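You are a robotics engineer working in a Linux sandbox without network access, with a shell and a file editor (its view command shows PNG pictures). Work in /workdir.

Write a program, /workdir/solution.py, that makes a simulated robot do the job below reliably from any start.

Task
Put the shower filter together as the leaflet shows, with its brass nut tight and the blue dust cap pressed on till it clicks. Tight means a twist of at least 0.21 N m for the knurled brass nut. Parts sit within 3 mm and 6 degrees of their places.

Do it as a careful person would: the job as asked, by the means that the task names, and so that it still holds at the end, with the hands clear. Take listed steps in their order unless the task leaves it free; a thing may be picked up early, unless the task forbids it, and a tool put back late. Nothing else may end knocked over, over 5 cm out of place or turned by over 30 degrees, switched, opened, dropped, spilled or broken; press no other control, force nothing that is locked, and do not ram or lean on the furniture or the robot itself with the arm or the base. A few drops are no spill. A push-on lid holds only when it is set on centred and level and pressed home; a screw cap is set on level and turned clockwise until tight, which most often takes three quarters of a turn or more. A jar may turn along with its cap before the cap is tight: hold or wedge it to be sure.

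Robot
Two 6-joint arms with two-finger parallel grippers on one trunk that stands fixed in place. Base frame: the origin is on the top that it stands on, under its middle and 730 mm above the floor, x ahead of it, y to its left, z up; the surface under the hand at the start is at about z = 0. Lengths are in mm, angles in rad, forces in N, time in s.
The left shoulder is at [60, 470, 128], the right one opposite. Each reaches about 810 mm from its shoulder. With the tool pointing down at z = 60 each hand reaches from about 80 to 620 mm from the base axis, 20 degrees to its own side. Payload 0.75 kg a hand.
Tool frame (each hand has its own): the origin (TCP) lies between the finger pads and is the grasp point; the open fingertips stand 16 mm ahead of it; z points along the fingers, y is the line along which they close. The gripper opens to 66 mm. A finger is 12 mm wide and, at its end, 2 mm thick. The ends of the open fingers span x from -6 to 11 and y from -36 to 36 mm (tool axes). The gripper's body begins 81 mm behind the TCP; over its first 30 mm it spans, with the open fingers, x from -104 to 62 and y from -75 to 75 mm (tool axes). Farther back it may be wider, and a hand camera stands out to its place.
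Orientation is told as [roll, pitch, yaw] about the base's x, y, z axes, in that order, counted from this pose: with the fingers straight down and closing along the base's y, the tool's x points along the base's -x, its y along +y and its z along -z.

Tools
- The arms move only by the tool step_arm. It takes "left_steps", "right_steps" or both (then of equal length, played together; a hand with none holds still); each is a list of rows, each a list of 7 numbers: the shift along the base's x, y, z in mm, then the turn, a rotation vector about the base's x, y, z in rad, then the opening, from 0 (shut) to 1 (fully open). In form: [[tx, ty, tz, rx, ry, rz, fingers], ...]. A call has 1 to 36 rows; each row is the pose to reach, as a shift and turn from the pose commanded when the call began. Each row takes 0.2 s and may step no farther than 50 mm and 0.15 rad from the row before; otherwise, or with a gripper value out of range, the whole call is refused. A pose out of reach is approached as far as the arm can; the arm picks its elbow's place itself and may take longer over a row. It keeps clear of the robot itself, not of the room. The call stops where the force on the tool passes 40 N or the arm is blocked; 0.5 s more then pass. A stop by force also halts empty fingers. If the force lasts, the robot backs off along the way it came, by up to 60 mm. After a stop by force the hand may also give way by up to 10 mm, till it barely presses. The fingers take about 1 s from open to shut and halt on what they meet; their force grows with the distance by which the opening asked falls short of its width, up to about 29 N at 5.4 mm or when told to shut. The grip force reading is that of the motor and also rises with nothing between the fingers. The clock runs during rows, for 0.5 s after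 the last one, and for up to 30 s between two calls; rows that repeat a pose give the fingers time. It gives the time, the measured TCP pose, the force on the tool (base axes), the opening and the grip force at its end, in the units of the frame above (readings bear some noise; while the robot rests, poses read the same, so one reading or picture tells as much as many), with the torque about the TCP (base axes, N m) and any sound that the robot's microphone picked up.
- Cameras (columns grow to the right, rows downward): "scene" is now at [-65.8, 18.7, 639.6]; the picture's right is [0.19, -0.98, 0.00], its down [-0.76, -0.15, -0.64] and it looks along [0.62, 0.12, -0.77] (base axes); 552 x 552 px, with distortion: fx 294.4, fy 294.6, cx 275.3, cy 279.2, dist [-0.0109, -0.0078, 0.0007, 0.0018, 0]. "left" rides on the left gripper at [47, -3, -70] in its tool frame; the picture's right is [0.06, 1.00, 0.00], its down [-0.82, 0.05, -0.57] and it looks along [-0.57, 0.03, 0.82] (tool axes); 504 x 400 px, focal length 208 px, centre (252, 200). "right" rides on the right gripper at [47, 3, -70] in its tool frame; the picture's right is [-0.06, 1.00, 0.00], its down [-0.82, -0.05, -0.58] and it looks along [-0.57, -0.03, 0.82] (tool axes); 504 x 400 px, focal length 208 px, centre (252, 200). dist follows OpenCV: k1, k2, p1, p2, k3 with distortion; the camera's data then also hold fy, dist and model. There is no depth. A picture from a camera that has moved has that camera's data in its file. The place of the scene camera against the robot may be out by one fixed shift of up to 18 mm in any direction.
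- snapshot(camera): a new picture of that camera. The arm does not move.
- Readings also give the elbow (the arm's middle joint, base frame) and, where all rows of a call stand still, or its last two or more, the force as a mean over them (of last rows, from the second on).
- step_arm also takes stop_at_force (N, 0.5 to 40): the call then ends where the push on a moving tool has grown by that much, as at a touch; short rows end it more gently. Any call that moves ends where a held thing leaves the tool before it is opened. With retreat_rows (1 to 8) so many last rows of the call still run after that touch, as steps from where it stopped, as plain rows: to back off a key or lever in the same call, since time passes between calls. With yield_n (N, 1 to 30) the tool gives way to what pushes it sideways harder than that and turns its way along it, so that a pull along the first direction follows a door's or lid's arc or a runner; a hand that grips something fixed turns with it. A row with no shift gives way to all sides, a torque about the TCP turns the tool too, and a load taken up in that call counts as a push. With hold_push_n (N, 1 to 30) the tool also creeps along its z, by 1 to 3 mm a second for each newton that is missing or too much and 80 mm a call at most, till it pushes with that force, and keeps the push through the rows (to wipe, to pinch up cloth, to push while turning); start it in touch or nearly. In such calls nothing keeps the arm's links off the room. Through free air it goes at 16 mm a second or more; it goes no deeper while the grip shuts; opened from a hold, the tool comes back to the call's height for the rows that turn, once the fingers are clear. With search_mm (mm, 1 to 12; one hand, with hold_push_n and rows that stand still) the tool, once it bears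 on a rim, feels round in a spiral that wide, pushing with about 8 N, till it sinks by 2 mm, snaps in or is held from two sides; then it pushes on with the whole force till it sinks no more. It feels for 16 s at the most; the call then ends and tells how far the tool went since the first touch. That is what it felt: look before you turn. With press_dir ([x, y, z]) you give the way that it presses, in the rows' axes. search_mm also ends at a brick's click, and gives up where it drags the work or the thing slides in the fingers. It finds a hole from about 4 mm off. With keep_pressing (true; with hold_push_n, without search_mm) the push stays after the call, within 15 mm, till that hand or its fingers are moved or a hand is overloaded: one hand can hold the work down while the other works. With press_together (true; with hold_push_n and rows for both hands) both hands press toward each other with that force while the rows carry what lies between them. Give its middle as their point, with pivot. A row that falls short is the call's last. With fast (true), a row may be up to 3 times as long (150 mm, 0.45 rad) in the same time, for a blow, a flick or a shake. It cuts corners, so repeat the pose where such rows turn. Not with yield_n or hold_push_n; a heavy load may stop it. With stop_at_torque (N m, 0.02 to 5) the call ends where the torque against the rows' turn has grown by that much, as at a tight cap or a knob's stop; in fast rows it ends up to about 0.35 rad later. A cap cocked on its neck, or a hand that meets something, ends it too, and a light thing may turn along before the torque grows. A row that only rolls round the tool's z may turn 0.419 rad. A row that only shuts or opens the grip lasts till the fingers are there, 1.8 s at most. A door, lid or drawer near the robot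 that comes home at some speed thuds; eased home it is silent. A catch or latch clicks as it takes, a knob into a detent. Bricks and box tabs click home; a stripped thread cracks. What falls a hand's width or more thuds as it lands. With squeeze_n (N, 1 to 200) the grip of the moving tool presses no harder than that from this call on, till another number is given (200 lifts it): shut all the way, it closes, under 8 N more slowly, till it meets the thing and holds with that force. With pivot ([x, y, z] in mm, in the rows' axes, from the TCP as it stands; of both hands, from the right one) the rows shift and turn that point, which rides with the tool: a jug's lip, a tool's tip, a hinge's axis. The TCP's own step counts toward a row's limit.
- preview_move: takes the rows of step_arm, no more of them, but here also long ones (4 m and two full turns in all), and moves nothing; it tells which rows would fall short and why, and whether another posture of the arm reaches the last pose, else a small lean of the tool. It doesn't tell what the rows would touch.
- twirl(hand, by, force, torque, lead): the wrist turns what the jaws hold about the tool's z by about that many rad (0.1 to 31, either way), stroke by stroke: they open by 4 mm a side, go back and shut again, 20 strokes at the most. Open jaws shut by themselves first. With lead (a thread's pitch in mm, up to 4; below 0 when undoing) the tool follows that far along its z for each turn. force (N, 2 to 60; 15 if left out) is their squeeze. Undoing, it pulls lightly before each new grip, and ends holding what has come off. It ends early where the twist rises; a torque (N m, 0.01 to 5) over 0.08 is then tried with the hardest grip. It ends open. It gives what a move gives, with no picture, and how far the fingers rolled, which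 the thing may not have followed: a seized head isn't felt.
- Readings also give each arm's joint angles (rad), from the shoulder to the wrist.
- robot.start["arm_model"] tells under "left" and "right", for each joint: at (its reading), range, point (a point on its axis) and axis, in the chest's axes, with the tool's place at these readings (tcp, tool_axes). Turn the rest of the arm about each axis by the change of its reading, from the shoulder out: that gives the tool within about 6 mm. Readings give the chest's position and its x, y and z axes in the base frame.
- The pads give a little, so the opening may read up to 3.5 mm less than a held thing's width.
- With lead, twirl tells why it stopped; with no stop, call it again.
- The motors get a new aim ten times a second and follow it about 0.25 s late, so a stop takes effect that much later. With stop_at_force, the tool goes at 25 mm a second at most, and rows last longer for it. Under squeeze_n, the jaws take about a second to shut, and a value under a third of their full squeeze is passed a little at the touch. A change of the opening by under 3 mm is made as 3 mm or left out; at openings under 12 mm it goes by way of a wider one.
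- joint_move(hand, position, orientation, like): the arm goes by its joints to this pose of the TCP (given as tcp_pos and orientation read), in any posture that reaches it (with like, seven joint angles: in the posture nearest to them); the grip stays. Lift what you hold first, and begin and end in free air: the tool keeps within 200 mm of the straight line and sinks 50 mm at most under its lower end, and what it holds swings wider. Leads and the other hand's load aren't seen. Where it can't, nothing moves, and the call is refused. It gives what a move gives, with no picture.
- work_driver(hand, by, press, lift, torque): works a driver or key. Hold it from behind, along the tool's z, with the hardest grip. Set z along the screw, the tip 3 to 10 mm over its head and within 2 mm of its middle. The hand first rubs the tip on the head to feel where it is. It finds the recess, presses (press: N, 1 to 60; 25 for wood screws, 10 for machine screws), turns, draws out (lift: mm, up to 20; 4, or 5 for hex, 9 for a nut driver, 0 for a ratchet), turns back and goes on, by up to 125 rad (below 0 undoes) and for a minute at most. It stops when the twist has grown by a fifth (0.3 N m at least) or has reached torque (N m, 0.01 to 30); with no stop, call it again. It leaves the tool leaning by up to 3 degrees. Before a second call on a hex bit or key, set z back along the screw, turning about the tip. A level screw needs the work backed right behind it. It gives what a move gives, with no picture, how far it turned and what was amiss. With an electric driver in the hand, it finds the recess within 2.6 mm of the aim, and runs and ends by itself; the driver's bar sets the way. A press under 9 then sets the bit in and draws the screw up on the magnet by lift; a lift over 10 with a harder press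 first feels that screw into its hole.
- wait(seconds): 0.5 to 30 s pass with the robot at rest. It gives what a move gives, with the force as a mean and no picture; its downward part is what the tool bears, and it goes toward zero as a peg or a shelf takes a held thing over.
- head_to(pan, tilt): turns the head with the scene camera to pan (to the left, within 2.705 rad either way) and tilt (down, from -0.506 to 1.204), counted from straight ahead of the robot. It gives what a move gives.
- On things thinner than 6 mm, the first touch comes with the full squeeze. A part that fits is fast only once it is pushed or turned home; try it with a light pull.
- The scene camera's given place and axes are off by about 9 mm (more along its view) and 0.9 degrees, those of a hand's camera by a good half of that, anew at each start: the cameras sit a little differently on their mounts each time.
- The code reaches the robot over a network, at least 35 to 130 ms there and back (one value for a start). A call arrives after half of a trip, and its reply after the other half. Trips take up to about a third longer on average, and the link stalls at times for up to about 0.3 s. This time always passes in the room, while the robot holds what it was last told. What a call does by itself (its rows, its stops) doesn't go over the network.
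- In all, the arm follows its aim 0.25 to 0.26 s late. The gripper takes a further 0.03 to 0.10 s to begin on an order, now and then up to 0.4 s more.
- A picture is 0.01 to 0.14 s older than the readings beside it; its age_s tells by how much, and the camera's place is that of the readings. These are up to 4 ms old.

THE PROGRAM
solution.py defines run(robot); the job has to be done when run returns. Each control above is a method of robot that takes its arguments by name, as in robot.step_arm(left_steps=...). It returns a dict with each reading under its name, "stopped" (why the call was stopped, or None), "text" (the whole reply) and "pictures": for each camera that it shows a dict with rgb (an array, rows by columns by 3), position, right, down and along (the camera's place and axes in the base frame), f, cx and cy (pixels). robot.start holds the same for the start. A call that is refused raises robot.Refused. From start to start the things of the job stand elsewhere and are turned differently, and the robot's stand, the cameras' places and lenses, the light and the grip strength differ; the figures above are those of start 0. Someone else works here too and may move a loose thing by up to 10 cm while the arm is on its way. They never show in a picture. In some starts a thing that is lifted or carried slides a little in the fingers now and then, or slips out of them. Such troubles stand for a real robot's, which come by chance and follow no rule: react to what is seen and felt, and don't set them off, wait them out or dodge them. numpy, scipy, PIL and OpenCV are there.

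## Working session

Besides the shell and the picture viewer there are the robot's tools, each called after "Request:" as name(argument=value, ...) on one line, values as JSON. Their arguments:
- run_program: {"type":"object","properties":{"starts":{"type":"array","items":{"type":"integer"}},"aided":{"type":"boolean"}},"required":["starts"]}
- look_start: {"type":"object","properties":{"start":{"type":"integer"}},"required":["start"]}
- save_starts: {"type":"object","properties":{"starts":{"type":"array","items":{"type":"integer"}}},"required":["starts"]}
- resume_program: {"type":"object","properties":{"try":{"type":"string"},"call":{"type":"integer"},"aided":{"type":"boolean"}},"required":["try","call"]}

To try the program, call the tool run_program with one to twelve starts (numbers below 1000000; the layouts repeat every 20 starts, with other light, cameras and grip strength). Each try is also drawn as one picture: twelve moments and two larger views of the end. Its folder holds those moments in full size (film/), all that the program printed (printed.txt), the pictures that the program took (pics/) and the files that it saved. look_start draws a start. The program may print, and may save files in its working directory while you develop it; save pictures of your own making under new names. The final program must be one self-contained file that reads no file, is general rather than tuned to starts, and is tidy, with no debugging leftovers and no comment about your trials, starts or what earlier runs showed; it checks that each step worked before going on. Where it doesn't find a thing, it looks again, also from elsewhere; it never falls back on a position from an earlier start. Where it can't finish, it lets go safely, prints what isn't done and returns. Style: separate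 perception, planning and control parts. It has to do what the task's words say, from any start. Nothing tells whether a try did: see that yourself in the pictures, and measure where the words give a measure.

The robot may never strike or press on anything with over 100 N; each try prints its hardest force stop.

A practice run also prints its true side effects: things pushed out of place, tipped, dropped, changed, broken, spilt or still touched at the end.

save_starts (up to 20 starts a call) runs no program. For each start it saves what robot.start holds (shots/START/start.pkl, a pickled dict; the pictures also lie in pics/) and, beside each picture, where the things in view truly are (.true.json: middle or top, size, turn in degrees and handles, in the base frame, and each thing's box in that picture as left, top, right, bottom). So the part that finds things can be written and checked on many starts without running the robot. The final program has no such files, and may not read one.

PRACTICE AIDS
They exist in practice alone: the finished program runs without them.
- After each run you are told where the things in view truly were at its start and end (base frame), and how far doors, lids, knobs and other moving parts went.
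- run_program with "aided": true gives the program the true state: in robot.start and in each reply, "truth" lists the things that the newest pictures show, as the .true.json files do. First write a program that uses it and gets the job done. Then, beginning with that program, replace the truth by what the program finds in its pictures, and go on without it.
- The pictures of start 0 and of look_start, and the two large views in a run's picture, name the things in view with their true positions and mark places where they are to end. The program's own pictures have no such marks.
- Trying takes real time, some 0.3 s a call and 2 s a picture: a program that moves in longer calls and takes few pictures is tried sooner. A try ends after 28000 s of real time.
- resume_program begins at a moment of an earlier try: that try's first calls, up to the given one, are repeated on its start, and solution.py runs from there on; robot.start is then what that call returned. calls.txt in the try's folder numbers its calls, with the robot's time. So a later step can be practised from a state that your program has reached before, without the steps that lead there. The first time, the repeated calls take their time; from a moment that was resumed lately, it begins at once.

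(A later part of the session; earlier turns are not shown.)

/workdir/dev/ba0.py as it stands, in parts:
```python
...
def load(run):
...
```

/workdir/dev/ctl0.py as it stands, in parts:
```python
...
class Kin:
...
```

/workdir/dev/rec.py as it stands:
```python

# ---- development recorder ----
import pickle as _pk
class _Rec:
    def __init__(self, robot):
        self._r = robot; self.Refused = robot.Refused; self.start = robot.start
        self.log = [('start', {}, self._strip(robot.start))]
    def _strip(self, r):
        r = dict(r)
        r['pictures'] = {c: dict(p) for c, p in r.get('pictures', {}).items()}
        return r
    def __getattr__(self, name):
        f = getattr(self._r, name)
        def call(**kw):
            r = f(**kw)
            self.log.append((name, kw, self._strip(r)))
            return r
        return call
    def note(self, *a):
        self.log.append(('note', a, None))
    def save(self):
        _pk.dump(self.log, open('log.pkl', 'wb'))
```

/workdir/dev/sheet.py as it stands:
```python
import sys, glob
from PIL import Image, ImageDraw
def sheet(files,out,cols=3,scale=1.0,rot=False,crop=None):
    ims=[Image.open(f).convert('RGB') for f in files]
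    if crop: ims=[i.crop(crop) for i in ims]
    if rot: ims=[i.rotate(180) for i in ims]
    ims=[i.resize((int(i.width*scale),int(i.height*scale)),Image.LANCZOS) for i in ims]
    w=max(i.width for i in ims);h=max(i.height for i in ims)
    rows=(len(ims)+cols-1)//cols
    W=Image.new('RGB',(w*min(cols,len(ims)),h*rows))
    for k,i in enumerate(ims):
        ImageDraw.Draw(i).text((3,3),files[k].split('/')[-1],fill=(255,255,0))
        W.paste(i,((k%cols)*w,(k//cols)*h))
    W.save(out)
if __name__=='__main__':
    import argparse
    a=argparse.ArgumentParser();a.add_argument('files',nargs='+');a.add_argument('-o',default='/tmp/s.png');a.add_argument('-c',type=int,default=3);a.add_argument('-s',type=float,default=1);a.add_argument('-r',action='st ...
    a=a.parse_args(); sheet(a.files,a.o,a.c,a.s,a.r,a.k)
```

View /tmp/s.png

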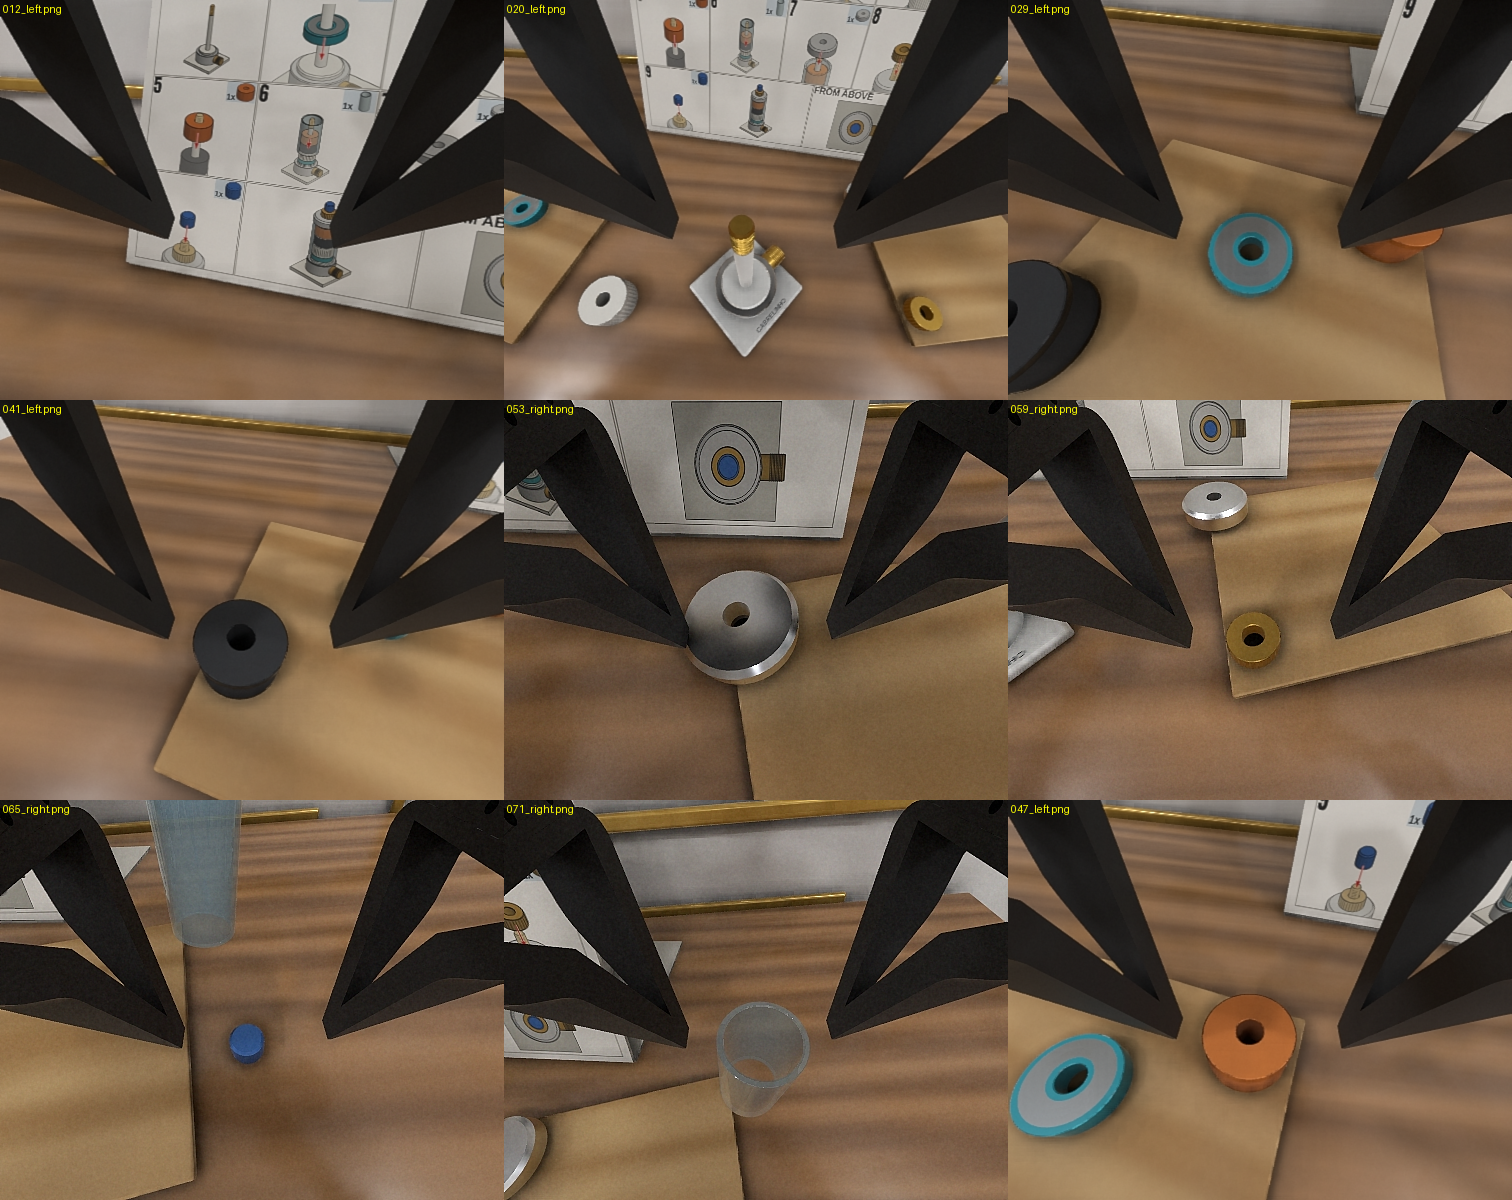

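```bash
cd /workdir; python3 -c "
import pickle,numpy as np,sys
sys.path.insert(0,'dev')
from ctl0 import *
np.set_printoptions(precision=2,suppress=True)
for n in range(0,20,3):
  S=pickle.load(open(f'shots/{n}/start.pkl','rb'))
  o=[]
  for h in('left','right'):
    k=Kin(S,h);P=k.pt;o+=[*P[1],np.linalg.norm(P[2]-P[1]),np.linalg.norm(P[4]-P[2]),np.linalg.norm(k.p-P[4])]
  print(np.array(o),S['chest axes'],S['head pan, tilt'])
import json
for t in json.load(open('shots/0/pics/000_scene.true.json')): print(t)
" | cut -c1-330; ls /tmp/*.pkl
```

```text
[  59.8   470.1   128.1   305.86  299.99  199.81   59.8  -469.9   128.1   305.88  299.98  199.82] [[1.0, 0.0, 0.0], [0.0, 1.0, 0.0], [0.0, 0.0, 1.0]] [0.195, 0.883]
[  59.9   470.    128.1   305.88  299.99  199.72   59.9  -470.    128.1   305.87  299.95  199.72] [[1.0, 0.0, 0.0], [0.0, 1.0, 0.0], [0.0, 0.0, 1.0]] [-0.042, 1.044]
[  59.8   469.8   127.7   305.86  300.    199.71   59.8  -470.2   127.7   305.89  300.02  199.72] [[1.0, 0.0004, 0.0], [-0.0004, 1.0, 0.0], [0.0, 0.0, 1.0]] [0.113, 1.016]
[  59.9   469.9   128.    305.86  300.03  199.72   59.9  -470.1   128.    305.94  299.89  199.72] [[1.0, 0.0004, 0.0], [-0.0004, 1.0, 0.0], [0.0, 0.0, 1.0]] [0.065, 1.201]
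[  60.    470.    128.    305.92  299.97  199.71   60.   -470.    128.    305.88  300.02  199.72] [[1.0, 0.0, 0.0], [0.0, 1.0, 0.0], [0.0, 0.0, 1.0]] [0.323, 0.927]
[  59.9   469.9   127.9   305.85  300.05  199.71   59.9  -470.1   127.9   305.92  299.97  199.72] [[1.0, 0.0004, 0.0], [-0.0004, 1.0, 0.0], [0.0, 0.0, 1.0]] [0.101, 1.014]
[  60.    470.1   128.1   305.88  300.    199.71   60.   -469.9   128.1   305.91  299.98  199.71] [[1.0, 0.0004, 0.0], [-0.0004, 1.0, 0.0], [0.0, 0.0, 1.0]] [0.138, 0.988]
time_s
things
/tmp/ba.pkl
/tmp/col.pkl
```

```bash
mkdir -p /workdir/src; cd /workdir/src
cat > a_geometry.py <<'EOF'
"""Puts the shower filter together: stacks its parts on the post, tightens the nut, presses the cap on.

Lengths are in mm and angles in rad. A pose is a 4 x 4 matrix; a motion is a shift and a
rotation vector, six numbers. The file has these parts: geometry, models of the things and
of the robot, perception, planning, control, and the job itself.
"""
import itertools
from dataclasses import dataclass

import cv2
import numpy as np
from scipy.spatial.transform import Rotation

RANDOM = np.random.default_rng(0)
X, Y, Z = np.eye(3)


class Trouble(Exception):
    """A step did not work out."""


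# ----------------------------------------------------------------------------------------
# Geometry
# ----------------------------------------------------------------------------------------

def pose_of(position=(0, 0, 0), turn=(0, 0, 0)):
    """Pose(s) from position(s) and rotation vector(s)."""
    position, turn = np.broadcast_arrays(np.asarray(position, float), np.asarray(turn, float))
    pose = np.zeros(turn.shape[:-1] + (4, 4))
    rotation = Rotation.from_rotvec(turn.reshape(-1, 3).copy()).as_matrix()
    pose[..., :3, :3] = rotation.reshape(turn.shape + (3,))
    pose[..., :3, 3] = position
    pose[..., 3, 3] = 1
    return pose


def turned(axis, angle):
    return pose_of(turn=np.multiply.outer(angle, axis))


def moved(motion):
    return pose_of(motion[..., :3], motion[..., 3:])


def shifted(pose, shift):
    """The pose shifted along the axes of the frame that it is given in."""
    return pose_of(shift) @ pose


def inverse(pose):
    return np.linalg.inv(pose)


def turn_of(rotation):
    return Rotation.from_matrix(rotation[:3, :3]).as_rotvec()


def motion_between(start, end):
    """The motion, in the axes of start, that takes it to end."""
    step = inverse(start) @ end
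    return np.r_[step[:3, 3], turn_of(step)]


def place(pose, points):
    """Points given in the pose's frame, in the frame that the pose is given in."""
    return points @ np.swapaxes(pose[..., :3, :3], -1, -2) + pose[..., None, :3, 3]


def adjoint(pose):
    """Matrix that restates a small motion of the pose's frame in the outer frame."""
    rotation = pose[:3, :3]
    lever = np.cross(pose[:3, 3], rotation.T).T
    return np.block([[rotation, lever], [np.zeros((3, 3)), rotation]])


def length(vectors):
    return np.linalg.norm(vectors, axis=-1)


def unit(vectors):
    return vectors / np.maximum(length(vectors), 1e-9)[..., None]


def heading(angle):
    """Level unit vector(s) at that angle from x."""
    return np.stack([np.cos(angle), np.sin(angle), np.zeros_like(angle, float)], -1)


def along_axis(position, axis):
    """The pose at that position whose z is the axis, with the least turn."""
    hinge = np.cross(Z, axis)
    angle = np.arctan2(length(hinge), axis[2])
    return pose_of(position, angle * (unit(hinge) if length(hinge) > 1e-6 else X))


def tilt_of(pose):
    return float(np.arccos(np.clip(pose[2, 2], -1, 1)))
EOF
cat > c_robot.py <<'EOF'


# ----------------------------------------------------------------------------------------
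# Model of the robot
# ----------------------------------------------------------------------------------------

SIDES = ("left", "right")
TOOL_DOWN = turned(Y, np.pi)
FULL_GAP = 66.0

UPPER_ARM = np.array([59.5, 0.0, 300.0])
FOREARM, WRIST_TO_TCP = 300.0, 199.7
JOINT_AXES = np.array([Z, Y, Y, Z, Y, Z])
LINKS = pose_of([0 * Z, 0 * Z, UPPER_ARM, 0 * Z, FOREARM * Z, 0 * Z, WRIST_TO_TCP * Z])
JOINT_LOW = np.array([-2.6, -1.5, 0.42, -2.6, 0.25, -2.9])
JOINT_HIGH = np.array([2.6, 1.15, 2.9, 2.6, 2.1, 2.9])


def link_poses(joints):
    """Poses of the six joints and of the tool, seen from the shoulder."""
    pose, poses = np.eye(4), []
    for index, axis in enumerate(JOINT_AXES):
        pose = pose @ LINKS[index] @ turned(axis, joints[..., index])
        poses.append(pose)
    return poses + [pose @ LINKS[-1]]


def joint_motions(joints):
    """The tool's pose, and the motion that each joint gives it, about the shoulder (6 x 6)."""
    *links, tool = link_poses(joints)
    columns = [adjoint(link)[:, 3:] @ axis for link, axis in zip(links, JOINT_AXES)]
    return tool, np.array(columns).T


def joints_for(tool):
    """Joint angles, elbow up, for tool pose(s) seen from the shoulder; NaN if out of reach."""
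    wrist = tool[..., :3, 3] - WRIST_TO_TCP * tool[..., :3, 2]
    span, upper = length(wrist), length(UPPER_ARM)
    crook = np.arctan2(UPPER_ARM[0], UPPER_ARM[2])
    with np.errstate(invalid="ignore"):
        bend = np.arccos((span ** 2 - upper ** 2 - FOREARM ** 2) / (2 * upper * FOREARM))
    swing = np.arctan2(wrist[..., 1], wrist[..., 0])
    lean = (np.arctan2(length(wrist[..., :2]), wrist[..., 2]) - crook
            - np.arctan2(FOREARM * np.sin(bend), upper + FOREARM * np.cos(bend)))
    elbow = bend + crook
    hand = turned(Y, -np.nan_to_num(lean + elbow)) @ turned(Z, -swing) @ tool
    return np.stack([swing, lean, elbow, np.arctan2(hand[..., 1, 2], hand[..., 0, 2]),
                     np.arccos(np.clip(hand[..., 2, 2], -1, 1)),
                     np.arctan2(hand[..., 2, 1], -hand[..., 2, 0])], -1)


def joint_room(joints):
    """Distance to the nearest joint limit or singular posture; negative outside."""
    room = np.minimum(joints - JOINT_LOW, JOINT_HIGH - joints).min(-1)
    return np.nan_to_num(room, nan=-1.0)


def shoulder_pose(start, side):
    return pose_of(np.add(start["chest position"], start["arm_model"][side]["point"][1]))


def read_tool(reading, side):
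    turn = Rotation.from_euler("xyz", reading[side + "_orientation"]).as_rotvec()
    return pose_of(reading[side + "_tcp_pos"], turn) @ TOOL_DOWN


def read_camera(picture):
    pose = pose_of(picture["position"])
    axes = np.column_stack([picture["right"], picture["down"], picture["along"]])
    pose[:3, :3] = Rotation.from_matrix(axes).as_matrix()
    return pose
EOF
cat > /workdir/dev/ctl1.py <<'EOF'


class Arm:
    """Moves one arm through joint angles, making up for its sag and its joints' friction."""

    FRICTION = np.array([4, 21, 11, 4, 4.5, 4.5]) * 1e-3

    def __init__(self, robot, side):
        self.robot, self.side = robot, side
        self.shoulder = shoulder_pose(robot.start, side)
        self.opening = 1.0
        self.sag, self.band = np.zeros(6), self.FRICTION.copy()
        self.doubt = np.array([np.diag([(0.7 * f + 0.004) ** 2, (0.3 * f) ** 2]) for f in self.FRICTION])
        self.read(robot.start)
        self.aim = shifted(TOOL_DOWN, robot.start[side + "_tcp_pos"])

    def read(self, reading):
        self.reading = reading
        self.joints = joints_for(inverse(self.shoulder) @ read_tool(reading, self.side))

    def play(self, path, **options):
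        aims = self.shoulder @ link_poses(np.array(path) + self.sag)[-1]
        rows = [[*(aim[:3, 3] - self.aim[:3, 3]), *turn_of(aim @ inverse(self.aim)), self.opening] for aim in aims]
        self.read(self.robot.step_arm(**{self.side + "_steps": np.array(rows).tolist()}, **options))
        self.aim = aims[-1]

    def follow(self, path):
        start = self.joints
        steps = np.diff([start, *path], axis=0)
        way, ways = np.zeros(6), []
        for step in steps:
            way = np.where(abs(step) > 3e-4, np.sign(step), way)
            ways.append(way)
        rows = [start + 0.8 * ways[0] * self.band, *(path + np.array(ways) * self.band)]
        rows += [rows[-1], path[-1]]
        for first in range(0, len(rows), 36):
            self.play(rows[first:first + 36])
        miss, travel = path[-1] - self.joints, abs(path[-1] - start).max()
        self.doubt[:, 0, 0] += (travel * self.FRICTION) ** 2 + 3e-4 ** 2
        for index in np.flatnonzero(way):
            effect = np.array([1, way[index]])
            doubt = self.doubt[index]
            gain = doubt @ effect / (effect @ doubt @ effect + 0.002 ** 2)
            self.sag[index] += gain[0] * miss[index]
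            self.band[index] += gain[1] * miss[index]
            doubt -= np.outer(gain, effect @ doubt)

    def go(self, tool):
        goal = joints_for(inverse(self.shoulder) @ tool)
        count = int(abs(goal - self.joints).sum() / 0.12) + 1
        count = min(count, int(abs(goal - self.joints).max() / 0.045) + 1)
        self.follow(np.linspace(self.joints, goal, count + 1)[1:])
EOF
cat > /workdir/dev/exp4.py <<'EOF'

def main(robot):
    T={t['name']:t for t in robot.start['truth']}
    A={h:Arm(robot,h) for h in SIDES}
    park=lambda h: shifted(TOOL_DOWN,[290,480 if h=='left' else -480,250])
    for h in SIDES: A[h].go(park(h))
    r=robot.snapshot(camera='scene')
    T.update({t['name']:t for t in r['truth']})
    rng=np.random.default_rng(int(abs(T['filter base']['centre'][0])))
    for h in SIDES:
        a=A[h]; robot.snapshot(camera=h)
        for n,t in T.items():
            p=np.array([*t['centre'][:2],0.])
            if 'board' in n or 'leaflet' in n: continue
            if n!='filter base' and (h=='left')!=(n.split()[-1] in('disc','cartridge')): continue
            d=p-a.shoulder[:3,3]; az=np.arctan2(d[1],d[0])
            for z,back in ((215,60),)+(((150 if 'sleeve' in n else 75,0),) if n!='filter base' else ()):
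                for k in range(50):
                    tool=shifted(turned(Z,az+rng.uniform(-.5,.5))@turned(Y,-rng.uniform(0,.1+k*.015))@TOOL_DOWN,p-heading(az)*back+[0,0,z])
                    if joint_room(joints_for(inverse(a.shoulder)@tool))>0: break
                if back: hi=tool
                else:
                    others=[np.hypot(*(np.array(T[m]['centre'][:2])-p[:2])) for m in('filter base','clear filter sleeve') if m!=n]
                    if min(others)<150 or p[0]>T['shower filter leaflet']['centre'][0]-96-110: tool=shifted(tool,[-40*(p[0]>300),0,190-z])
                a.go(tool); robot.snapshot(camera=h)
            a.go(hi)
        a.go(park(h))
def run(robot):
    robot=_Rec(robot)
    try: main(robot)
    finally: robot.save()
EOF
cd /workdir; cat src/a_geometry.py src/c_robot.py dev/ctl1.py dev/exp4.py dev/rec.py > solution.py
python3 -c "
import pickle,solution as s,numpy as np
S=pickle.load(open('shots/0/start.pkl','rb'))
for h in s.SIDES:
  T=s.inverse(s.shoulder_pose(S,h))@s.read_tool(S,h);q=s.joints_for(T);print(q,S[h+'_joint angles'],abs(s.link_poses(q)[-1]-T).max())
q=np.random.uniform(s.JOINT_LOW,s.JOINT_HIGH,(5,6));print(s.joints_for(s.link_poses(q)[-1])-q)
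print([t['name'] for t in __import__('json').load(open('shots/0/pics/000_scene.true.json'))['things']])
"; df -h /workdir | tail -1
```

```text
[-4.64683552e-01 -4.54256093e-02  1.54148509e+00  1.33751475e-03
  1.65403151e+00 -4.64560516e-01] [0.464, -0.045, 0.0, 1.541, -0.002, 1.656, 0.463] 1.1368683772161603e-13
[1.08206595e+00 5.32431319e-01 7.01312491e-01 5.66744639e-04
 1.92173095e+00 1.08121508e+00] [1.082, 0.531, 0.0, 0.703, 0.002, 1.922, 1.08] 1.7053025658242404e-13
[[ 0.00000000e+00  0.00000000e+00 -2.22044605e-16  0.00000000e+00
   0.00000000e+00  4.44089210e-16]
 [-3.14159265e+00  9.24279945e-01 -6.66133815e-16 -3.60454487e+00
   3.91789489e-01  5.57166314e-01]
 [ 3.14159265e+00  3.95730421e-01 -2.22044605e-16  3.71072336e+00
  -5.26518452e-01 -1.73048489e+00]
 [-3.14159265e+00  5.14382761e-01 -5.55111512e-16  3.16560689e+00
  -5.99872286e-02 -2.90446510e-01]
 [ 0.00000000e+00  3.33066907e-16  0.00000000e+00  2.22044605e-16
  -1.11022302e-16 -2.22044605e-16]]
['filter base', 'sieve disc', 'white felt cartridge', 'black carbon cartridge', 'orange mineral cartridge', 'clear filter sleeve', 'chrome filter top', 'knurled brass nut', 'blue dust cap', 'housing board', 'cartridge board', 'shower filter leaflet']
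/dev/vda        252G  1.7G   80G   3% /
```

Request:
run_program(starts=[2,18,17,10,7,4], aided=true)

```text
start 2: the program ran to its end; ended at 124 s after 53 calls; force stops 0; side effects: none; picture: runs/006_start2/film.png
truly, at the start (base frame, mm): filter base middle [376.0, 46.0, 83.0], turned 99.0 degrees; sieve disc middle [384.0, 391.0, 13.0], turned -148.0 degrees; white felt cartridge middle [269.0, 247.0, 20.0], turned -36.0 degrees; black carbon cartridge middle [257.0, 342.0, 20.0], turned -155.0 degrees; orange mineral cartridge middle [407.0, 234.0, 20.0], turned 37.0 degrees; clear filter sleeve middle [391.0, -401.0, 27.0], turned -174.0 degrees; chrome filter top middle [249.0, -191.0, 18.0], turned 9.0 degrees; knurled brass nut middle [363.0, -107.0, 6.0], turned 163.0 degrees; blue dust cap middle [194.0, -271.0, 8.0], turned -7.0 degrees; housing board middle [334.0, -250.0, 4.0], turned -87.0 degrees; cartridge board middle [332.0, 323.0, 4.0], turned -87.0 degrees; shower filter leaflet middle [616.0, 24.0, 133.0], turned -91.0 degrees
truly, at the end (base frame, mm): filter base middle [376.0, 46.0, 83.0], turned 99.0 degrees; sieve disc middle [384.0, 391.0, 13.0], turned -148.0 degrees; white felt cartridge middle [269.0, 247.0, 20.0], turned -36.0 degrees; black carbon cartridge middle [257.0, 342.0, 20.0], turned -155.0 degrees; orange mineral cartridge middle [407.0, 234.0, 20.0], turned 37.0 degrees; clear filter sleeve middle [391.0, -401.0, 27.0], turned -174.0 degrees; chrome filter top middle [249.0, -191.0, 18.0], turned 9.0 degrees; knurled brass nut middle [363.0, -107.0, 6.0], turned 163.0 degrees; blue dust cap middle [194.0, -271.0, 8.0], turned -7.0 degrees; cartridge board middle [332.0, 323.0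, 4.0], turned -87.0 degrees; housing board middle [334.0, -250.0, 4.0], turned -87.0 degrees

start 18: the program ran to its end; ended at 122 s after 53 calls; force stops 0; side effects: none; picture: runs/006_start18/film.png
truly, at the start (base frame, mm): filter base middle [229.0, 46.0, 83.0], turned -147.0 degrees; sieve disc middle [331.0, 454.0, 13.0], turned 27.0 degrees; white felt cartridge middle [298.0, 271.0, 20.0], turned 76.0 degrees; black carbon cartridge middle [227.0, 418.0, 20.0], turned 19.0 degrees; orange mineral cartridge middle [373.0, 217.0, 12.0], turned 39.0 degrees; clear filter sleeve middle [390.0, -264.0, 51.0], turned -158.0 degrees; chrome filter top middle [340.0, -109.0, 18.0], turned -163.0 degrees; knurled brass nut middle [220.0, -138.0, 14.0], turned 25.0 degrees; blue dust cap middle [151.0, -228.0, 8.0], turned -37.0 degrees; housing board middle [289.0, -185.0, 4.0], turned -106.0 degrees; cartridge board middle [281.0, 360.0, 4.0], turned -85.0 degrees; shower filter leaflet middle [556.0, 54.0, 133.0], turned -90.0 degrees
truly, at the end (base frame, mm): filter base middle [229.0, 46.0, 83.0], turned -147.0 degrees; sieve disc middle [331.0, 454.0, 13.0], turned 27.0 degrees; white felt cartridge middle [298.0, 271.0, 20.0], turned 76.0 degrees; black carbon cartridge middle [227.0, 418.0, 20.0], turned 19.0 degrees; orange mineral cartridge middle [373.0, 217.0, 12.0], turned 39.0 degrees; clear filter sleeve middle [390.0, -264.0, 51.0], turned -158.0 degrees; chrome filter top middle [340.0, -109.0, 18.0], turned -163.0 degrees; knurled brass nut middle [220.0, -138.0, 14.0], turned 25.0 degrees; blue dust cap middle [151.0, -228.0, 8.0], turned -37.0 degrees; cartridge board middle [281.0, 360.0, 4.0], turned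 -85.0 degrees; housing board middle [289.0, -185.0, 4.0], turned -106.0 degrees

start 17: the program ran to its end; ended at 116 s after 53 calls; force stops 0; side effects: none; picture: runs/006_start17/film.png
truly, at the start (base frame, mm): filter base middle [376.0, 54.0, 83.0], turned 149.0 degrees; sieve disc middle [282.0, 370.0, 13.0], turned -154.0 degrees; white felt cartridge middle [439.0, 243.0, 16.0], turned 19.0 degrees; black carbon cartridge middle [263.0, 266.0, 20.0], turned -60.0 degrees; orange mineral cartridge middle [344.0, 218.0, 20.0], turned 2.0 degrees; clear filter sleeve middle [453.0, -344.0, 51.0], turned -173.0 degrees; chrome filter top middle [342.0, -161.0, 18.0], turned -158.0 degrees; knurled brass nut middle [260.0, -161.0, 12.0], turned 108.0 degrees; blue dust cap middle [308.0, -257.0, 16.0], turned -67.0 degrees; housing board middle [335.0, -251.0, 4.0], turned -82.0 degrees; cartridge board middle [324.0, 292.0, 4.0], turned -90.0 degrees; shower filter leaflet middle [604.0, 28.0, 133.0], turned -89.0 degrees
truly, at the end (base frame, mm): filter base middle [376.0, 54.0, 83.0], turned 149.0 degrees; sieve disc middle [282.0, 370.0, 13.0], turned -154.0 degrees; white felt cartridge middle [439.0, 243.0, 16.0], turned 19.0 degrees; black carbon cartridge middle [263.0, 266.0, 20.0], turned -60.0 degrees; orange mineral cartridge middle [344.0, 218.0, 20.0], turned 2.0 degrees; clear filter sleeve middle [453.0, -344.0, 51.0], turned -173.0 degrees; chrome filter top middle [342.0, -161.0, 18.0], turned -158.0 degrees; knurled brass nut middle [260.0, -161.0, 12.0], turned 108.0 degrees; blue dust cap middle [308.0, -257.0, 16.0], turned -67.0 degrees; cartridge board middle [324.0, 292.0, 4.0], turned -90.0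 degrees; housing board middle [335.0, -251.0, 4.0], turned -82.0 degrees

start 10: the program ran to its end; ended at 111 s after 53 calls; force stops 0; side effects: none; picture: runs/006_start10/film.png
truly, at the start (base frame, mm): filter base middle [243.0, 132.0, 83.0], turned 4.0 degrees; sieve disc middle [263.0, 319.0, 13.0], turned -147.0 degrees; white felt cartridge middle [328.0, 226.0, 16.0], turned 151.0 degrees; black carbon cartridge middle [224.0, 458.0, 12.0], turned -29.0 degrees; orange mineral cartridge middle [409.0, 284.0, 12.0], turned 83.0 degrees; clear filter sleeve middle [231.0, -113.0, 55.0], turned 83.0 degrees; chrome filter top middle [410.0, -188.0, 15.0], turned 106.0 degrees; knurled brass nut middle [345.0, -147.0, 14.0], turned -30.0 degrees; blue dust cap middle [175.0, -198.0, 8.0], turned -12.0 degrees; cartridge board middle [285.0, 340.0, 4.0], turned -90.0 degrees; housing board middle [303.0, -183.0, 4.0], turned -88.0 degrees; shower filter leaflet middle [557.0, 131.0, 133.0], turned -90.0 degrees
truly, at the end (base frame, mm): filter base middle [243.0, 132.0, 83.0], turned 4.0 degrees; sieve disc middle [263.0, 319.0, 13.0], turned -147.0 degrees; white felt cartridge middle [328.0, 226.0, 16.0], turned 151.0 degrees; black carbon cartridge middle [224.0, 458.0, 12.0], turned -29.0 degrees; orange mineral cartridge middle [409.0, 284.0, 12.0], turned 83.0 degrees; clear filter sleeve middle [231.0, -113.0, 55.0], turned 83.0 degrees; chrome filter top middle [410.0, -188.0, 15.0], turned 106.0 degrees; knurled brass nut middle [345.0, -147.0, 14.0], turned -30.0 degrees; blue dust cap middle [175.0, -198.0, 8.0], turned -12.0 degrees; cartridge board middle [285.0, 340.0, 4.0], turned -90.0 degrees; housing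 board middle [303.0, -183.0, 4.0], turned -88.0 degrees

start 7: the program ran to its end; ended at 117 s after 53 calls; force stops 0; side effects: none; picture: runs/006_start7/film.png
truly, at the start (base frame, mm): filter base middle [298.0, -59.0, 83.0], turned -12.0 degrees; sieve disc middle [297.0, 305.0, 5.0], turned -175.0 degrees; white felt cartridge middle [330.0, 64.0, 18.0], turned -134.0 degrees; black carbon cartridge middle [328.0, 210.0, 20.0], turned -124.0 degrees; orange mineral cartridge middle [430.0, 204.0, 19.0], turned -132.0 degrees; clear filter sleeve middle [381.0, -429.0, 55.0], turned 92.0 degrees; chrome filter top middle [406.0, -247.0, 18.0], turned 23.0 degrees; knurled brass nut middle [311.0, -291.0, 14.0], turned -60.0 degrees; blue dust cap middle [199.0, -413.0, 8.0], turned -17.0 degrees; cartridge board middle [334.0, 167.0, 4.0], turned -82.0 degrees; shower filter leaflet middle [596.0, -83.0, 133.0], turned -92.0 degrees; housing board middle [365.0, -330.0, 4.0], turned -101.0 degrees
truly, at the end (base frame, mm): filter base middle [298.0, -59.0, 83.0], turned -12.0 degrees; sieve disc middle [297.0, 305.0, 5.0], turned -175.0 degrees; white felt cartridge middle [330.0, 64.0, 18.0], turned -134.0 degrees; black carbon cartridge middle [328.0, 210.0, 20.0], turned -124.0 degrees; orange mineral cartridge middle [430.0, 204.0, 19.0], turned -132.0 degrees; clear filter sleeve middle [381.0, -429.0, 55.0], turned 92.0 degrees; chrome filter top middle [406.0, -247.0, 18.0], turned 23.0 degrees; knurled brass nut middle [311.0, -291.0, 14.0], turned -60.0 degrees; blue dust cap middle [199.0, -413.0, 8.0], turned -17.0 degrees; housing board middle [365.0, -330.0, 4.0], turned -101.0 degrees; cartridge board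 middle [334.0, 167.0, 4.0], turned -82.0 degrees

start 4: the program ran to its end; ended at 117 s after 53 calls; force stops 0; side effects: none; picture: runs/006_start4/film.png
truly, at the start (base frame, mm): filter base middle [332.0, 15.0, 83.0], turned 123.0 degrees; sieve disc middle [362.0, 409.0, 11.0], turned 136.0 degrees; white felt cartridge middle [449.0, 294.0, 12.0], turned -35.0 degrees; black carbon cartridge middle [264.0, 406.0, 20.0], turned 6.0 degrees; orange mineral cartridge middle [333.0, 165.0, 12.0], turned -5.0 degrees; clear filter sleeve middle [382.0, -359.0, 51.0], turned -156.0 degrees; chrome filter top middle [391.0, -136.0, 18.0], turned 23.0 degrees; knurled brass nut middle [406.0, -275.0, 14.0], turned -153.0 degrees; blue dust cap middle [315.0, -324.0, 16.0], turned 172.0 degrees; housing board middle [334.0, -237.0, 4.0], turned -83.0 degrees; cartridge board middle [326.0, 308.0, 4.0], turned -95.0 degrees; shower filter leaflet middle [588.0, -20.0, 133.0], turned -92.0 degrees
truly, at the end (base frame, mm): filter base middle [332.0, 15.0, 83.0], turned 123.0 degrees; sieve disc middle [362.0, 409.0, 11.0], turned 136.0 degrees; white felt cartridge middle [449.0, 294.0, 12.0], turned -35.0 degrees; black carbon cartridge middle [264.0, 406.0, 20.0], turned 6.0 degrees; orange mineral cartridge middle [258.0, 131.0, 12.0], turned -8.0 degrees; clear filter sleeve middle [382.0, -359.0, 51.0], turned -156.0 degrees; chrome filter top middle [391.0, -136.0, 18.0], turned 23.0 degrees; knurled brass nut middle [406.0, -275.0, 14.0], turned -153.0 degrees; blue dust cap middle [315.0, -324.0, 16.0], turned 172.0 degrees; cartridge board middle [326.0, 308.0, 4.0], turned -95.0 degrees; housing board middle [334.0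, -237.0, 4.0], turned -83.0 degrees
```

```bash
cd /workdir; python3 dev/sheet.py runs/006_start{2,18,17,10,7,4}/pics/003_scene.png -o /tmp/s.png -c 3 -k 40 150 520 450 -s 1.25 || ls runs/006_start2/pics | head; python3 -c "
import json
for t in json.load(open('shots/2/pics/000_scene.true.json'))['things']:
  if 'leaflet' in t['name'] or 'sleeve' in t['name']: print(t)"
```

```text
000_left.json
000_left.png
000_right.json
000_right.png
000_scene.json
000_scene.png
005_scene.json
005_scene.png
006_left.json
006_left.png
{'name': 'clear filter sleeve', 'centre': [391.0, -401.0, 27.0], 'size': [56.0, 56.0, 94.0], 'yaw': -174.0, 'tilt': 90, 'foot_top_z': [-5.0, 60.0], 'box': [413, 250, 463, 278]}
{'name': 'shower filter leaflet', 'centre': [616.0, 24.0, 133.0], 'size': [420.0, 193.0, 265.0], 'yaw': -91.0, 'tilt': 0, 'foot_top_z': [0.0, 265.0], 'box': [182, 112, 349, 241]}Traceback (most recent call last):
  File "/workdir/dev/sheet.py", line 18, in <module>
    a=a.parse_args(); sheet(a.files,a.o,a.c,a.s,a.r,a.k)
                      ~~~~~^^^^^^^^^^^^^^^^^^^^^^^^^^^^^
  File "/workdir/dev/sheet.py", line 4, in sheet
    ims=[Image.open(f).convert('RGB') for f in files]
         ~~~~~~~~~~^^^
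    fp = builtins.open(filename, "rb")
FileNotFoundError: [Errno 2] No such file or directory: 'runs/006_start2/pics/003_scene.png'
```

View /tmp/s.png

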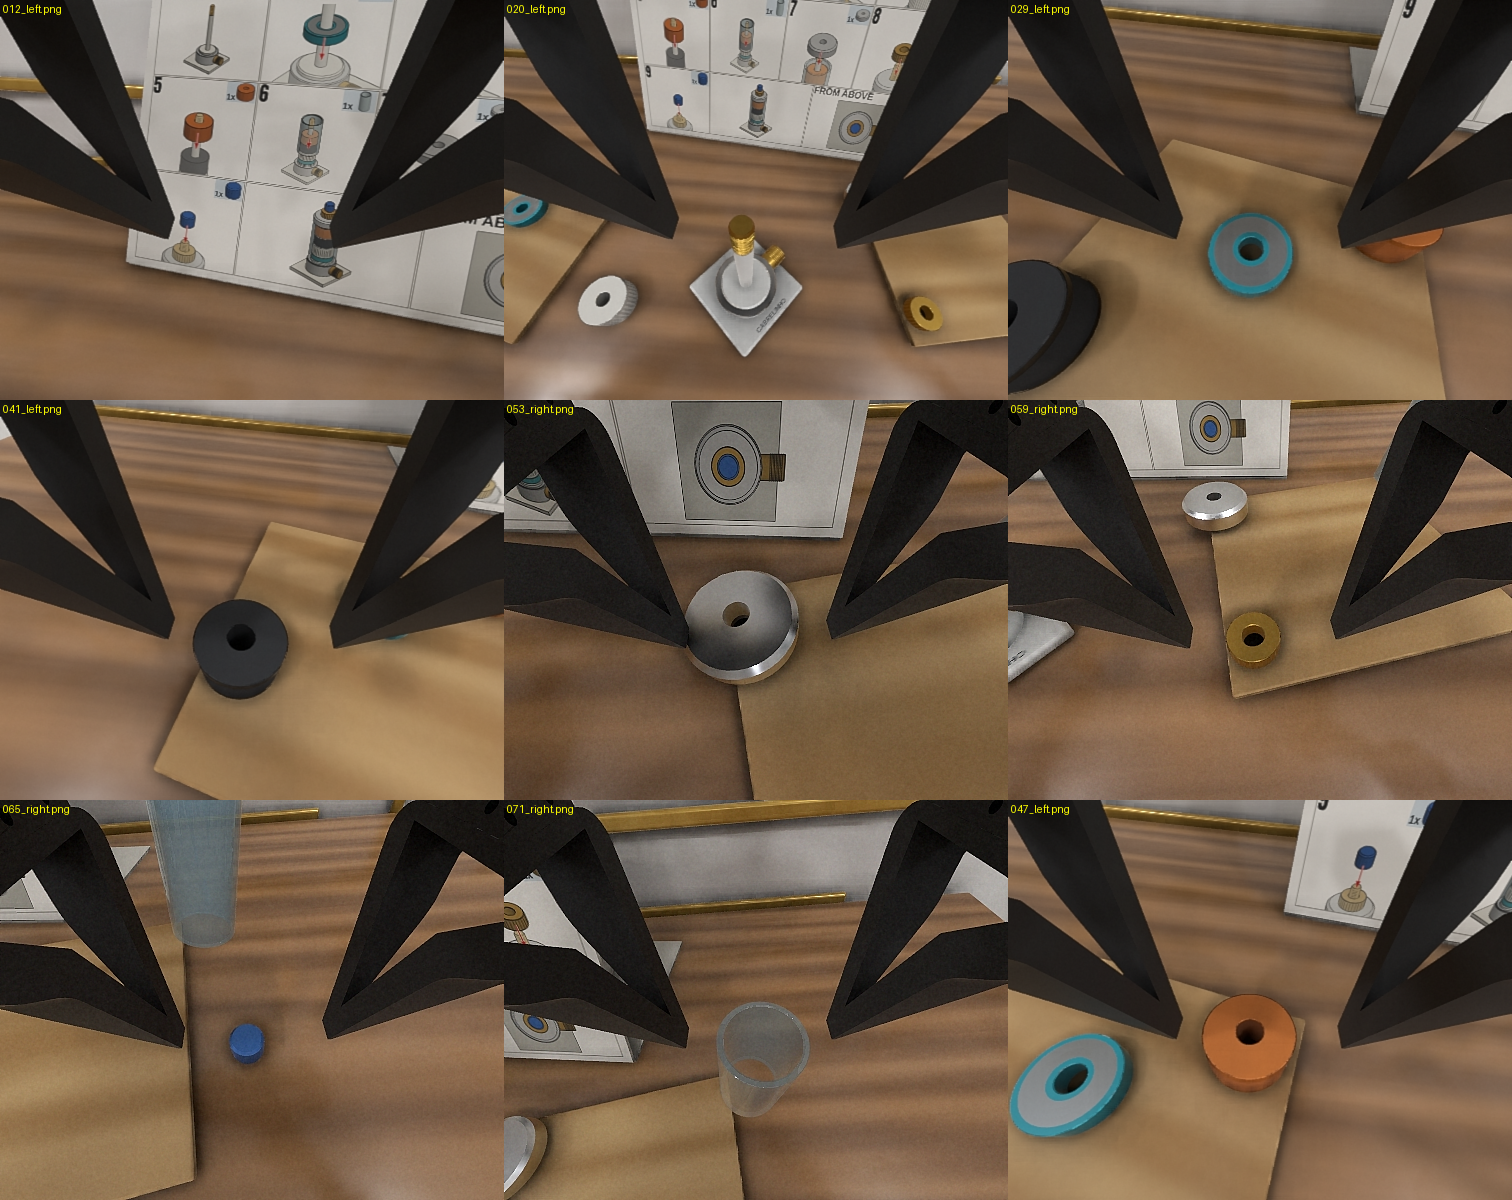

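```bash
cd /workdir; python3 dev/sheet.py runs/006_start{2,18,17,10,7,4}/pics/005_scene.png -o /tmp/s.png -c 3 -k 40 100 520 450 -s 1.2 && echo ok
```

```text
Traceback (most recent call last):
  File "/workdir/dev/sheet.py", line 18, in <module>
    a=a.parse_args(); sheet(a.files,a.o,a.c,a.s,a.r,a.k)
                      ~~~~~^^^^^^^^^^^^^^^^^^^^^^^^^^^^^
  File "/workdir/dev/sheet.py", line 4, in sheet
    ims=[Image.open(f).convert('RGB') for f in files]
         ~~~~~~~~~~^^^
FileNotFoundError: [Errno 2] No such file or directory: 'runs/006_start18/pics/005_scene.png'
```

```bash
cd /workdir; python3 dev/sheet.py $(ls runs/006_start*/pics/*_scene.png | grep -v 000_) -o /tmp/s.png -c 3 -k 40 100 520 450 -s 1.2 && echo ok
```

```text
ok
```

View /tmp/s.png

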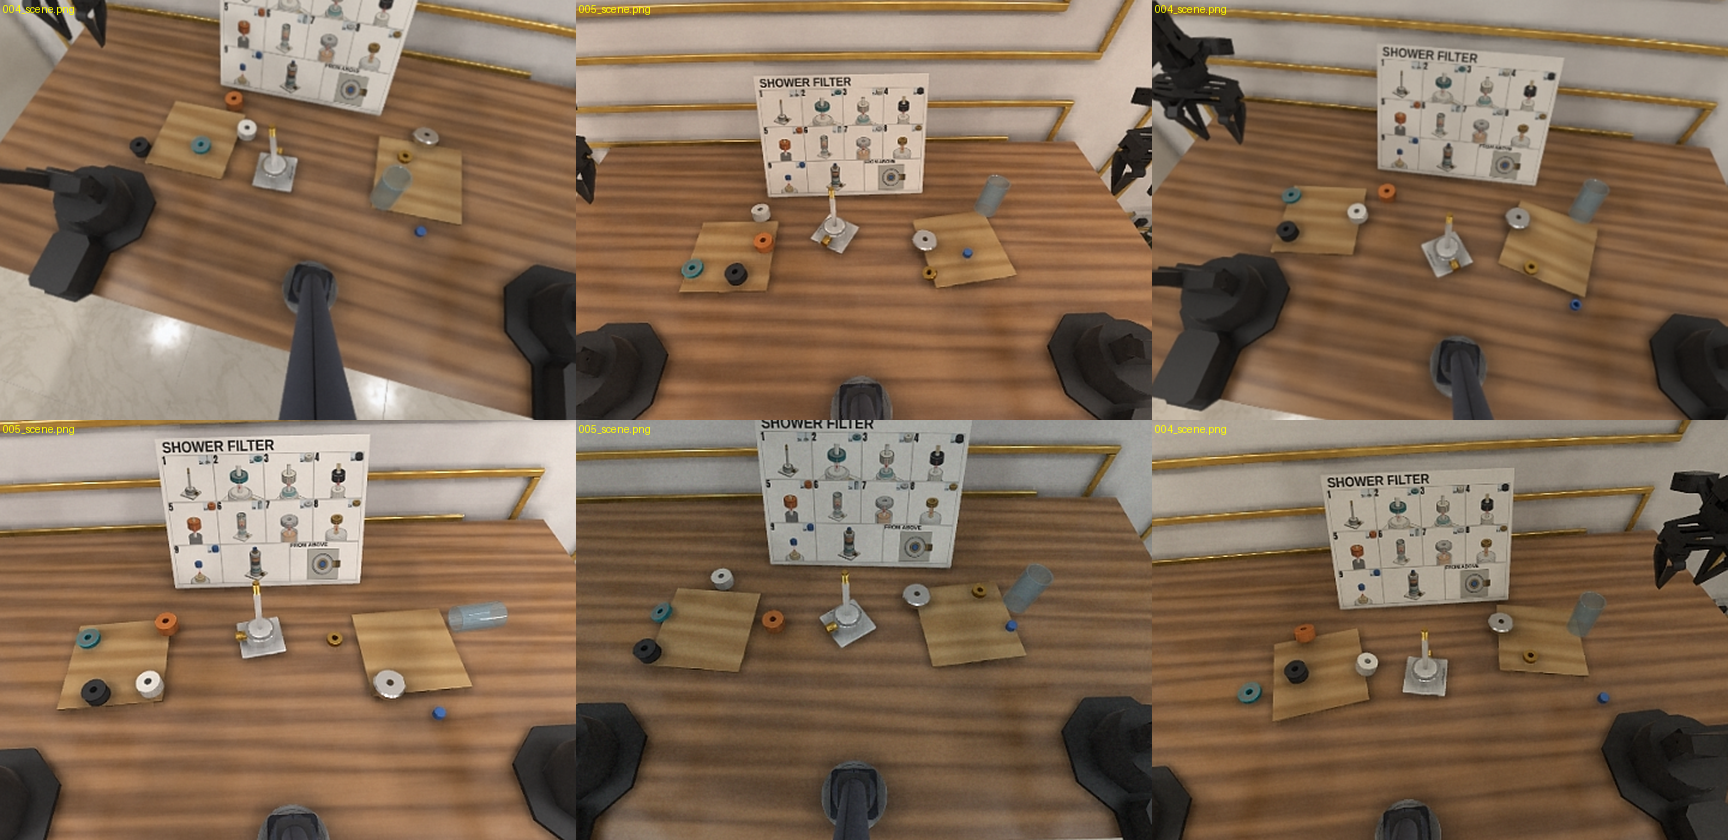

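```bash
cd /workdir; python3 - <<'EOF'
import pickle,sys,numpy as np
sys.path.insert(0,'dev')
import ba0; from ba0 import Pic
G,D=pickle.load(open('/tmp/ba.pkl','rb'));print({k:round(float(v),2) for k,v in G.items()})
L=pickle.load(open('runs/006_start4/log.pkl','rb'));last=None
for i,(n,kw,r) in enumerate(L):
    if r and 'left_tcp_pos' in r: last=r
    if r and 'truth' in r:
        for t in r['truth']:
            if 'orange' in t['name']: print(i,n,last['time'],last['left_tcp_pos'],t['centre'])
# steadiness of the two pose sources
import solution as s
for run in('runs/006_start4','runs/006_start7'):
  L=pickle.load(open(run+'/log.pkl','rb'));M=[]
  for n,kw,r in L:
    if r and 'left_tcp_pos' in r: last=r
    if n=='snapshot' and 'left' in r['pictures']:
        M.append(s.inverse(s.read_tool(last,'left'))@s.read_camera(r['pictures']['left']))
  d=np.array([s.motion_between(M[0],m) for m in M]);print((d*[1,1,1,1e3,1e3,1e3]).round(1).std(0))
print(r.keys(), [l[2]['text'] for l in L if l[0]=='snapshot'][1])
EOF
```

```text
{'pl': 43.95, 'plz': 7.85, 'br': 29.09, 'bz': 34.5, 'br2': 28.86, 'bz2': 34.86, 'sr': 23.59, 'sz': 38.03, 'pr': 6.15, 'pz': 141.09, 'tr': 5.97, 'tz': 164.24, 'tr2': 5.0, 'tz2': 166.0, 'dr': 22.04, 'dh': 10.27, 'dr2': 18.95, 'dr3': 9.43, 'dhole': 6.3, 'wr': 21.57, 'wh': 24.27, 'whole': 6.36, 'kr': 21.71, 'kh': 24.21, 'khole': 6.39, 'orr': 21.5, 'oh': 24.0, 'ohole': 6.5, 'cr': 29.15, 'cz': 15.71, 'cr2': 26.17, 'ch': 19.0, 'chole': 5.99, 'cz0': 5.15, 'nr': 14.97, 'nh': 11.76, 'nhole': 5.73, 'ar': 9.59, 'az': 14.31, 'ar2': 9.51, 'ah': 15.0, 'vr': 27.89, 'vh': 94.0, 'vr2': 24.1, 'bo': 95.0, 'boz': 8.0, 'zero': 0.0}
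0 start 0.0 [310.8, 170.5, 264.7] [333.0, 165.0, 12.0]
1 step_arm 5.5 [289.3, 480.6, 253.8] [333.0, 165.0, 12.0]
2 step_arm 11.1 [289.8, 480.7, 254.3] [333.0, 165.0, 12.0]
3 snapshot 11.1 [289.8, 480.7, 254.3] [333.0, 165.0, 12.0]
4 snapshot 11.1 [289.8, 480.7, 254.3] [333.0, 165.0, 12.0]
5 step_arm 17.3 [297.9, 63.2, 205.7] [333.0, 165.0, 12.0]
6 snapshot 17.3 [297.9, 63.2, 205.7] [333.0, 165.0, 12.0]
7 step_arm 18.9 [302.6, 67.8, 214.1] [333.0, 165.0, 12.0]
8 step_arm 24.1 [299.7, 421.7, 220.4] [333.0, 165.0, 12.0]
9 snapshot 24.1 [299.7, 421.7, 220.4] [333.0, 165.0, 12.0]
10 step_arm 27.4 [357.7, 410.2, 69.6] [333.0, 165.0, 12.0]
11 snapshot 27.4 [357.7, 410.2, 69.6] [333.0, 165.0, 12.0]
12 step_arm 30.5 [306.4, 421.5, 221.4] [333.0, 165.0, 12.0]
13 step_arm 34.9 [394.2, 317.4, 209.9] [333.0, 165.0, 12.0]
14 snapshot 34.9 [394.2, 317.4, 209.9] [333.0, 165.0, 12.0]
15 step_arm 37.4 [408.8, 294.6, 189.0] [333.0, 165.0, 12.0]
16 snapshot 37.4 [408.8, 294.6, 189.0] [333.0, 165.0, 12.0]
17 step_arm 40.1 [394.8, 318.7, 215.7] [333.0, 165.0, 12.0]
18 step_arm 44.4 [207.3, 424.3, 222.2] [333.0, 165.0, 12.0]
19 snapshot 44.4 [207.3, 424.3, 222.2] [333.0, 165.0, 12.0]
20 step_arm 48.3 [257.9, 407.8, 71.1] [333.0, 165.0, 12.0]
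21 snapshot 48.3 [257.9, 407.8, 71.1] [333.0, 165.0, 12.0]
22 step_arm 52.2 [207.6, 425.0, 218.3] [333.0, 165.0, 12.0]
23 step_arm 56.2 [293.6, 206.0, 205.3] [333.0, 165.0, 12.0]
24 snapshot 56.2 [293.6, 206.0, 205.3] [333.0, 165.0, 12.0]
25 step_arm 59.9 [331.1, 166.4, 73.8] [259.0, 132.0, 12.0]
26 snapshot 59.9 [331.1, 166.4, 73.8] [258.0, 131.0, 12.0]
27 step_arm 63.6 [293.8, 208.1, 217.5] [258.0, 131.0, 12.0]
28 step_arm 68.2 [291.1, 481.6, 252.7] [258.0, 131.0, 12.0]
29 snapshot 68.2 [291.1, 481.6, 252.7] [258.0, 131.0, 12.0]
30 step_arm 74.6 [291.0, 481.9, 252.8] [258.0, 131.0, 12.0]
31 snapshot 74.6 [291.0, 481.9, 252.8] [258.0, 131.0, 12.0]
32 step_arm 76.1 [291.0, 481.9, 252.8] [258.0, 131.0, 12.0]
33 step_arm 82.1 [291.0, 482.0, 252.9] [258.0, 131.0, 12.0]
34 snapshot 82.1 [291.0, 482.0, 252.9] [258.0, 131.0, 12.0]
35 step_arm 85.8 [291.0, 482.1, 252.9] [258.0, 131.0, 12.0]
36 snapshot 85.8 [291.0, 482.1, 252.9] [258.0, 131.0, 12.0]
37 step_arm 89.5 [291.0, 482.1, 252.9] [258.0, 131.0, 12.0]
38 step_arm 92.9 [290.9, 482.3, 252.9] [258.0, 131.0, 12.0]
39 snapshot 92.9 [290.9, 482.3, 252.9] [258.0, 131.0, 12.0]
40 step_arm 95.6 [290.9, 482.3, 252.9] [258.0, 131.0, 12.0]
41 snapshot 95.6 [290.9, 482.3, 252.9] [258.0, 131.0, 12.0]
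42 step_arm 98.6 [290.9, 482.3, 252.9] [258.0, 131.0, 12.0]
43 step_arm 101.2 [290.9, 482.3, 252.8] [258.0, 131.0, 12.0]
44 snapshot 101.2 [290.9, 482.3, 252.8] [258.0, 131.0, 12.0]
45 step_arm 103.7 [290.9, 482.3, 252.8] [258.0, 131.0, 12.0]
46 snapshot 103.7 [290.9, 482.3, 252.8] [258.0, 131.0, 12.0]
47 step_arm 106.2 [290.9, 482.3, 252.8] [258.0, 131.0, 12.0]
48 step_arm 108.8 [290.9, 482.3, 252.8] [258.0, 131.0, 12.0]
49 snapshot 108.8 [290.9, 482.3, 252.8] [258.0, 131.0, 12.0]
50 step_arm 111.3 [290.9, 482.3, 252.8] [258.0, 131.0, 12.0]
51 snapshot 111.3 [290.9, 482.3, 252.8] [258.0, 131.0, 12.0]
52 step_arm 113.8 [290.9, 482.4, 252.8] [258.0, 131.0, 12.0]
53 step_arm 117.1 [290.9, 482.4, 252.8] [258.0, 131.0, 12.0]
[0.22 0.25 0.2  0.56 0.52 0.61]
[0.26 0.27 0.12 0.94 0.6  0.81]
dict_keys(['stopped', 'text', 'time', 'left_tcp_pos', 'left_orientation', 'left_force', 'left_torque', 'left_finger_gap', 'left_grasp_force', 'left_joint angles', 'left_elbow', 'right_tcp_pos', 'right_orientation', 'right_force', 'right_torque', 'right_finger_gap', 'right_grasp_force', 'right_joint angles', 'right_elbow', "right joints allow a turn about the tool's z of", 'chest position', 'chest axes', 'head pan, tilt', 'truth', 'pictures']) taken
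```

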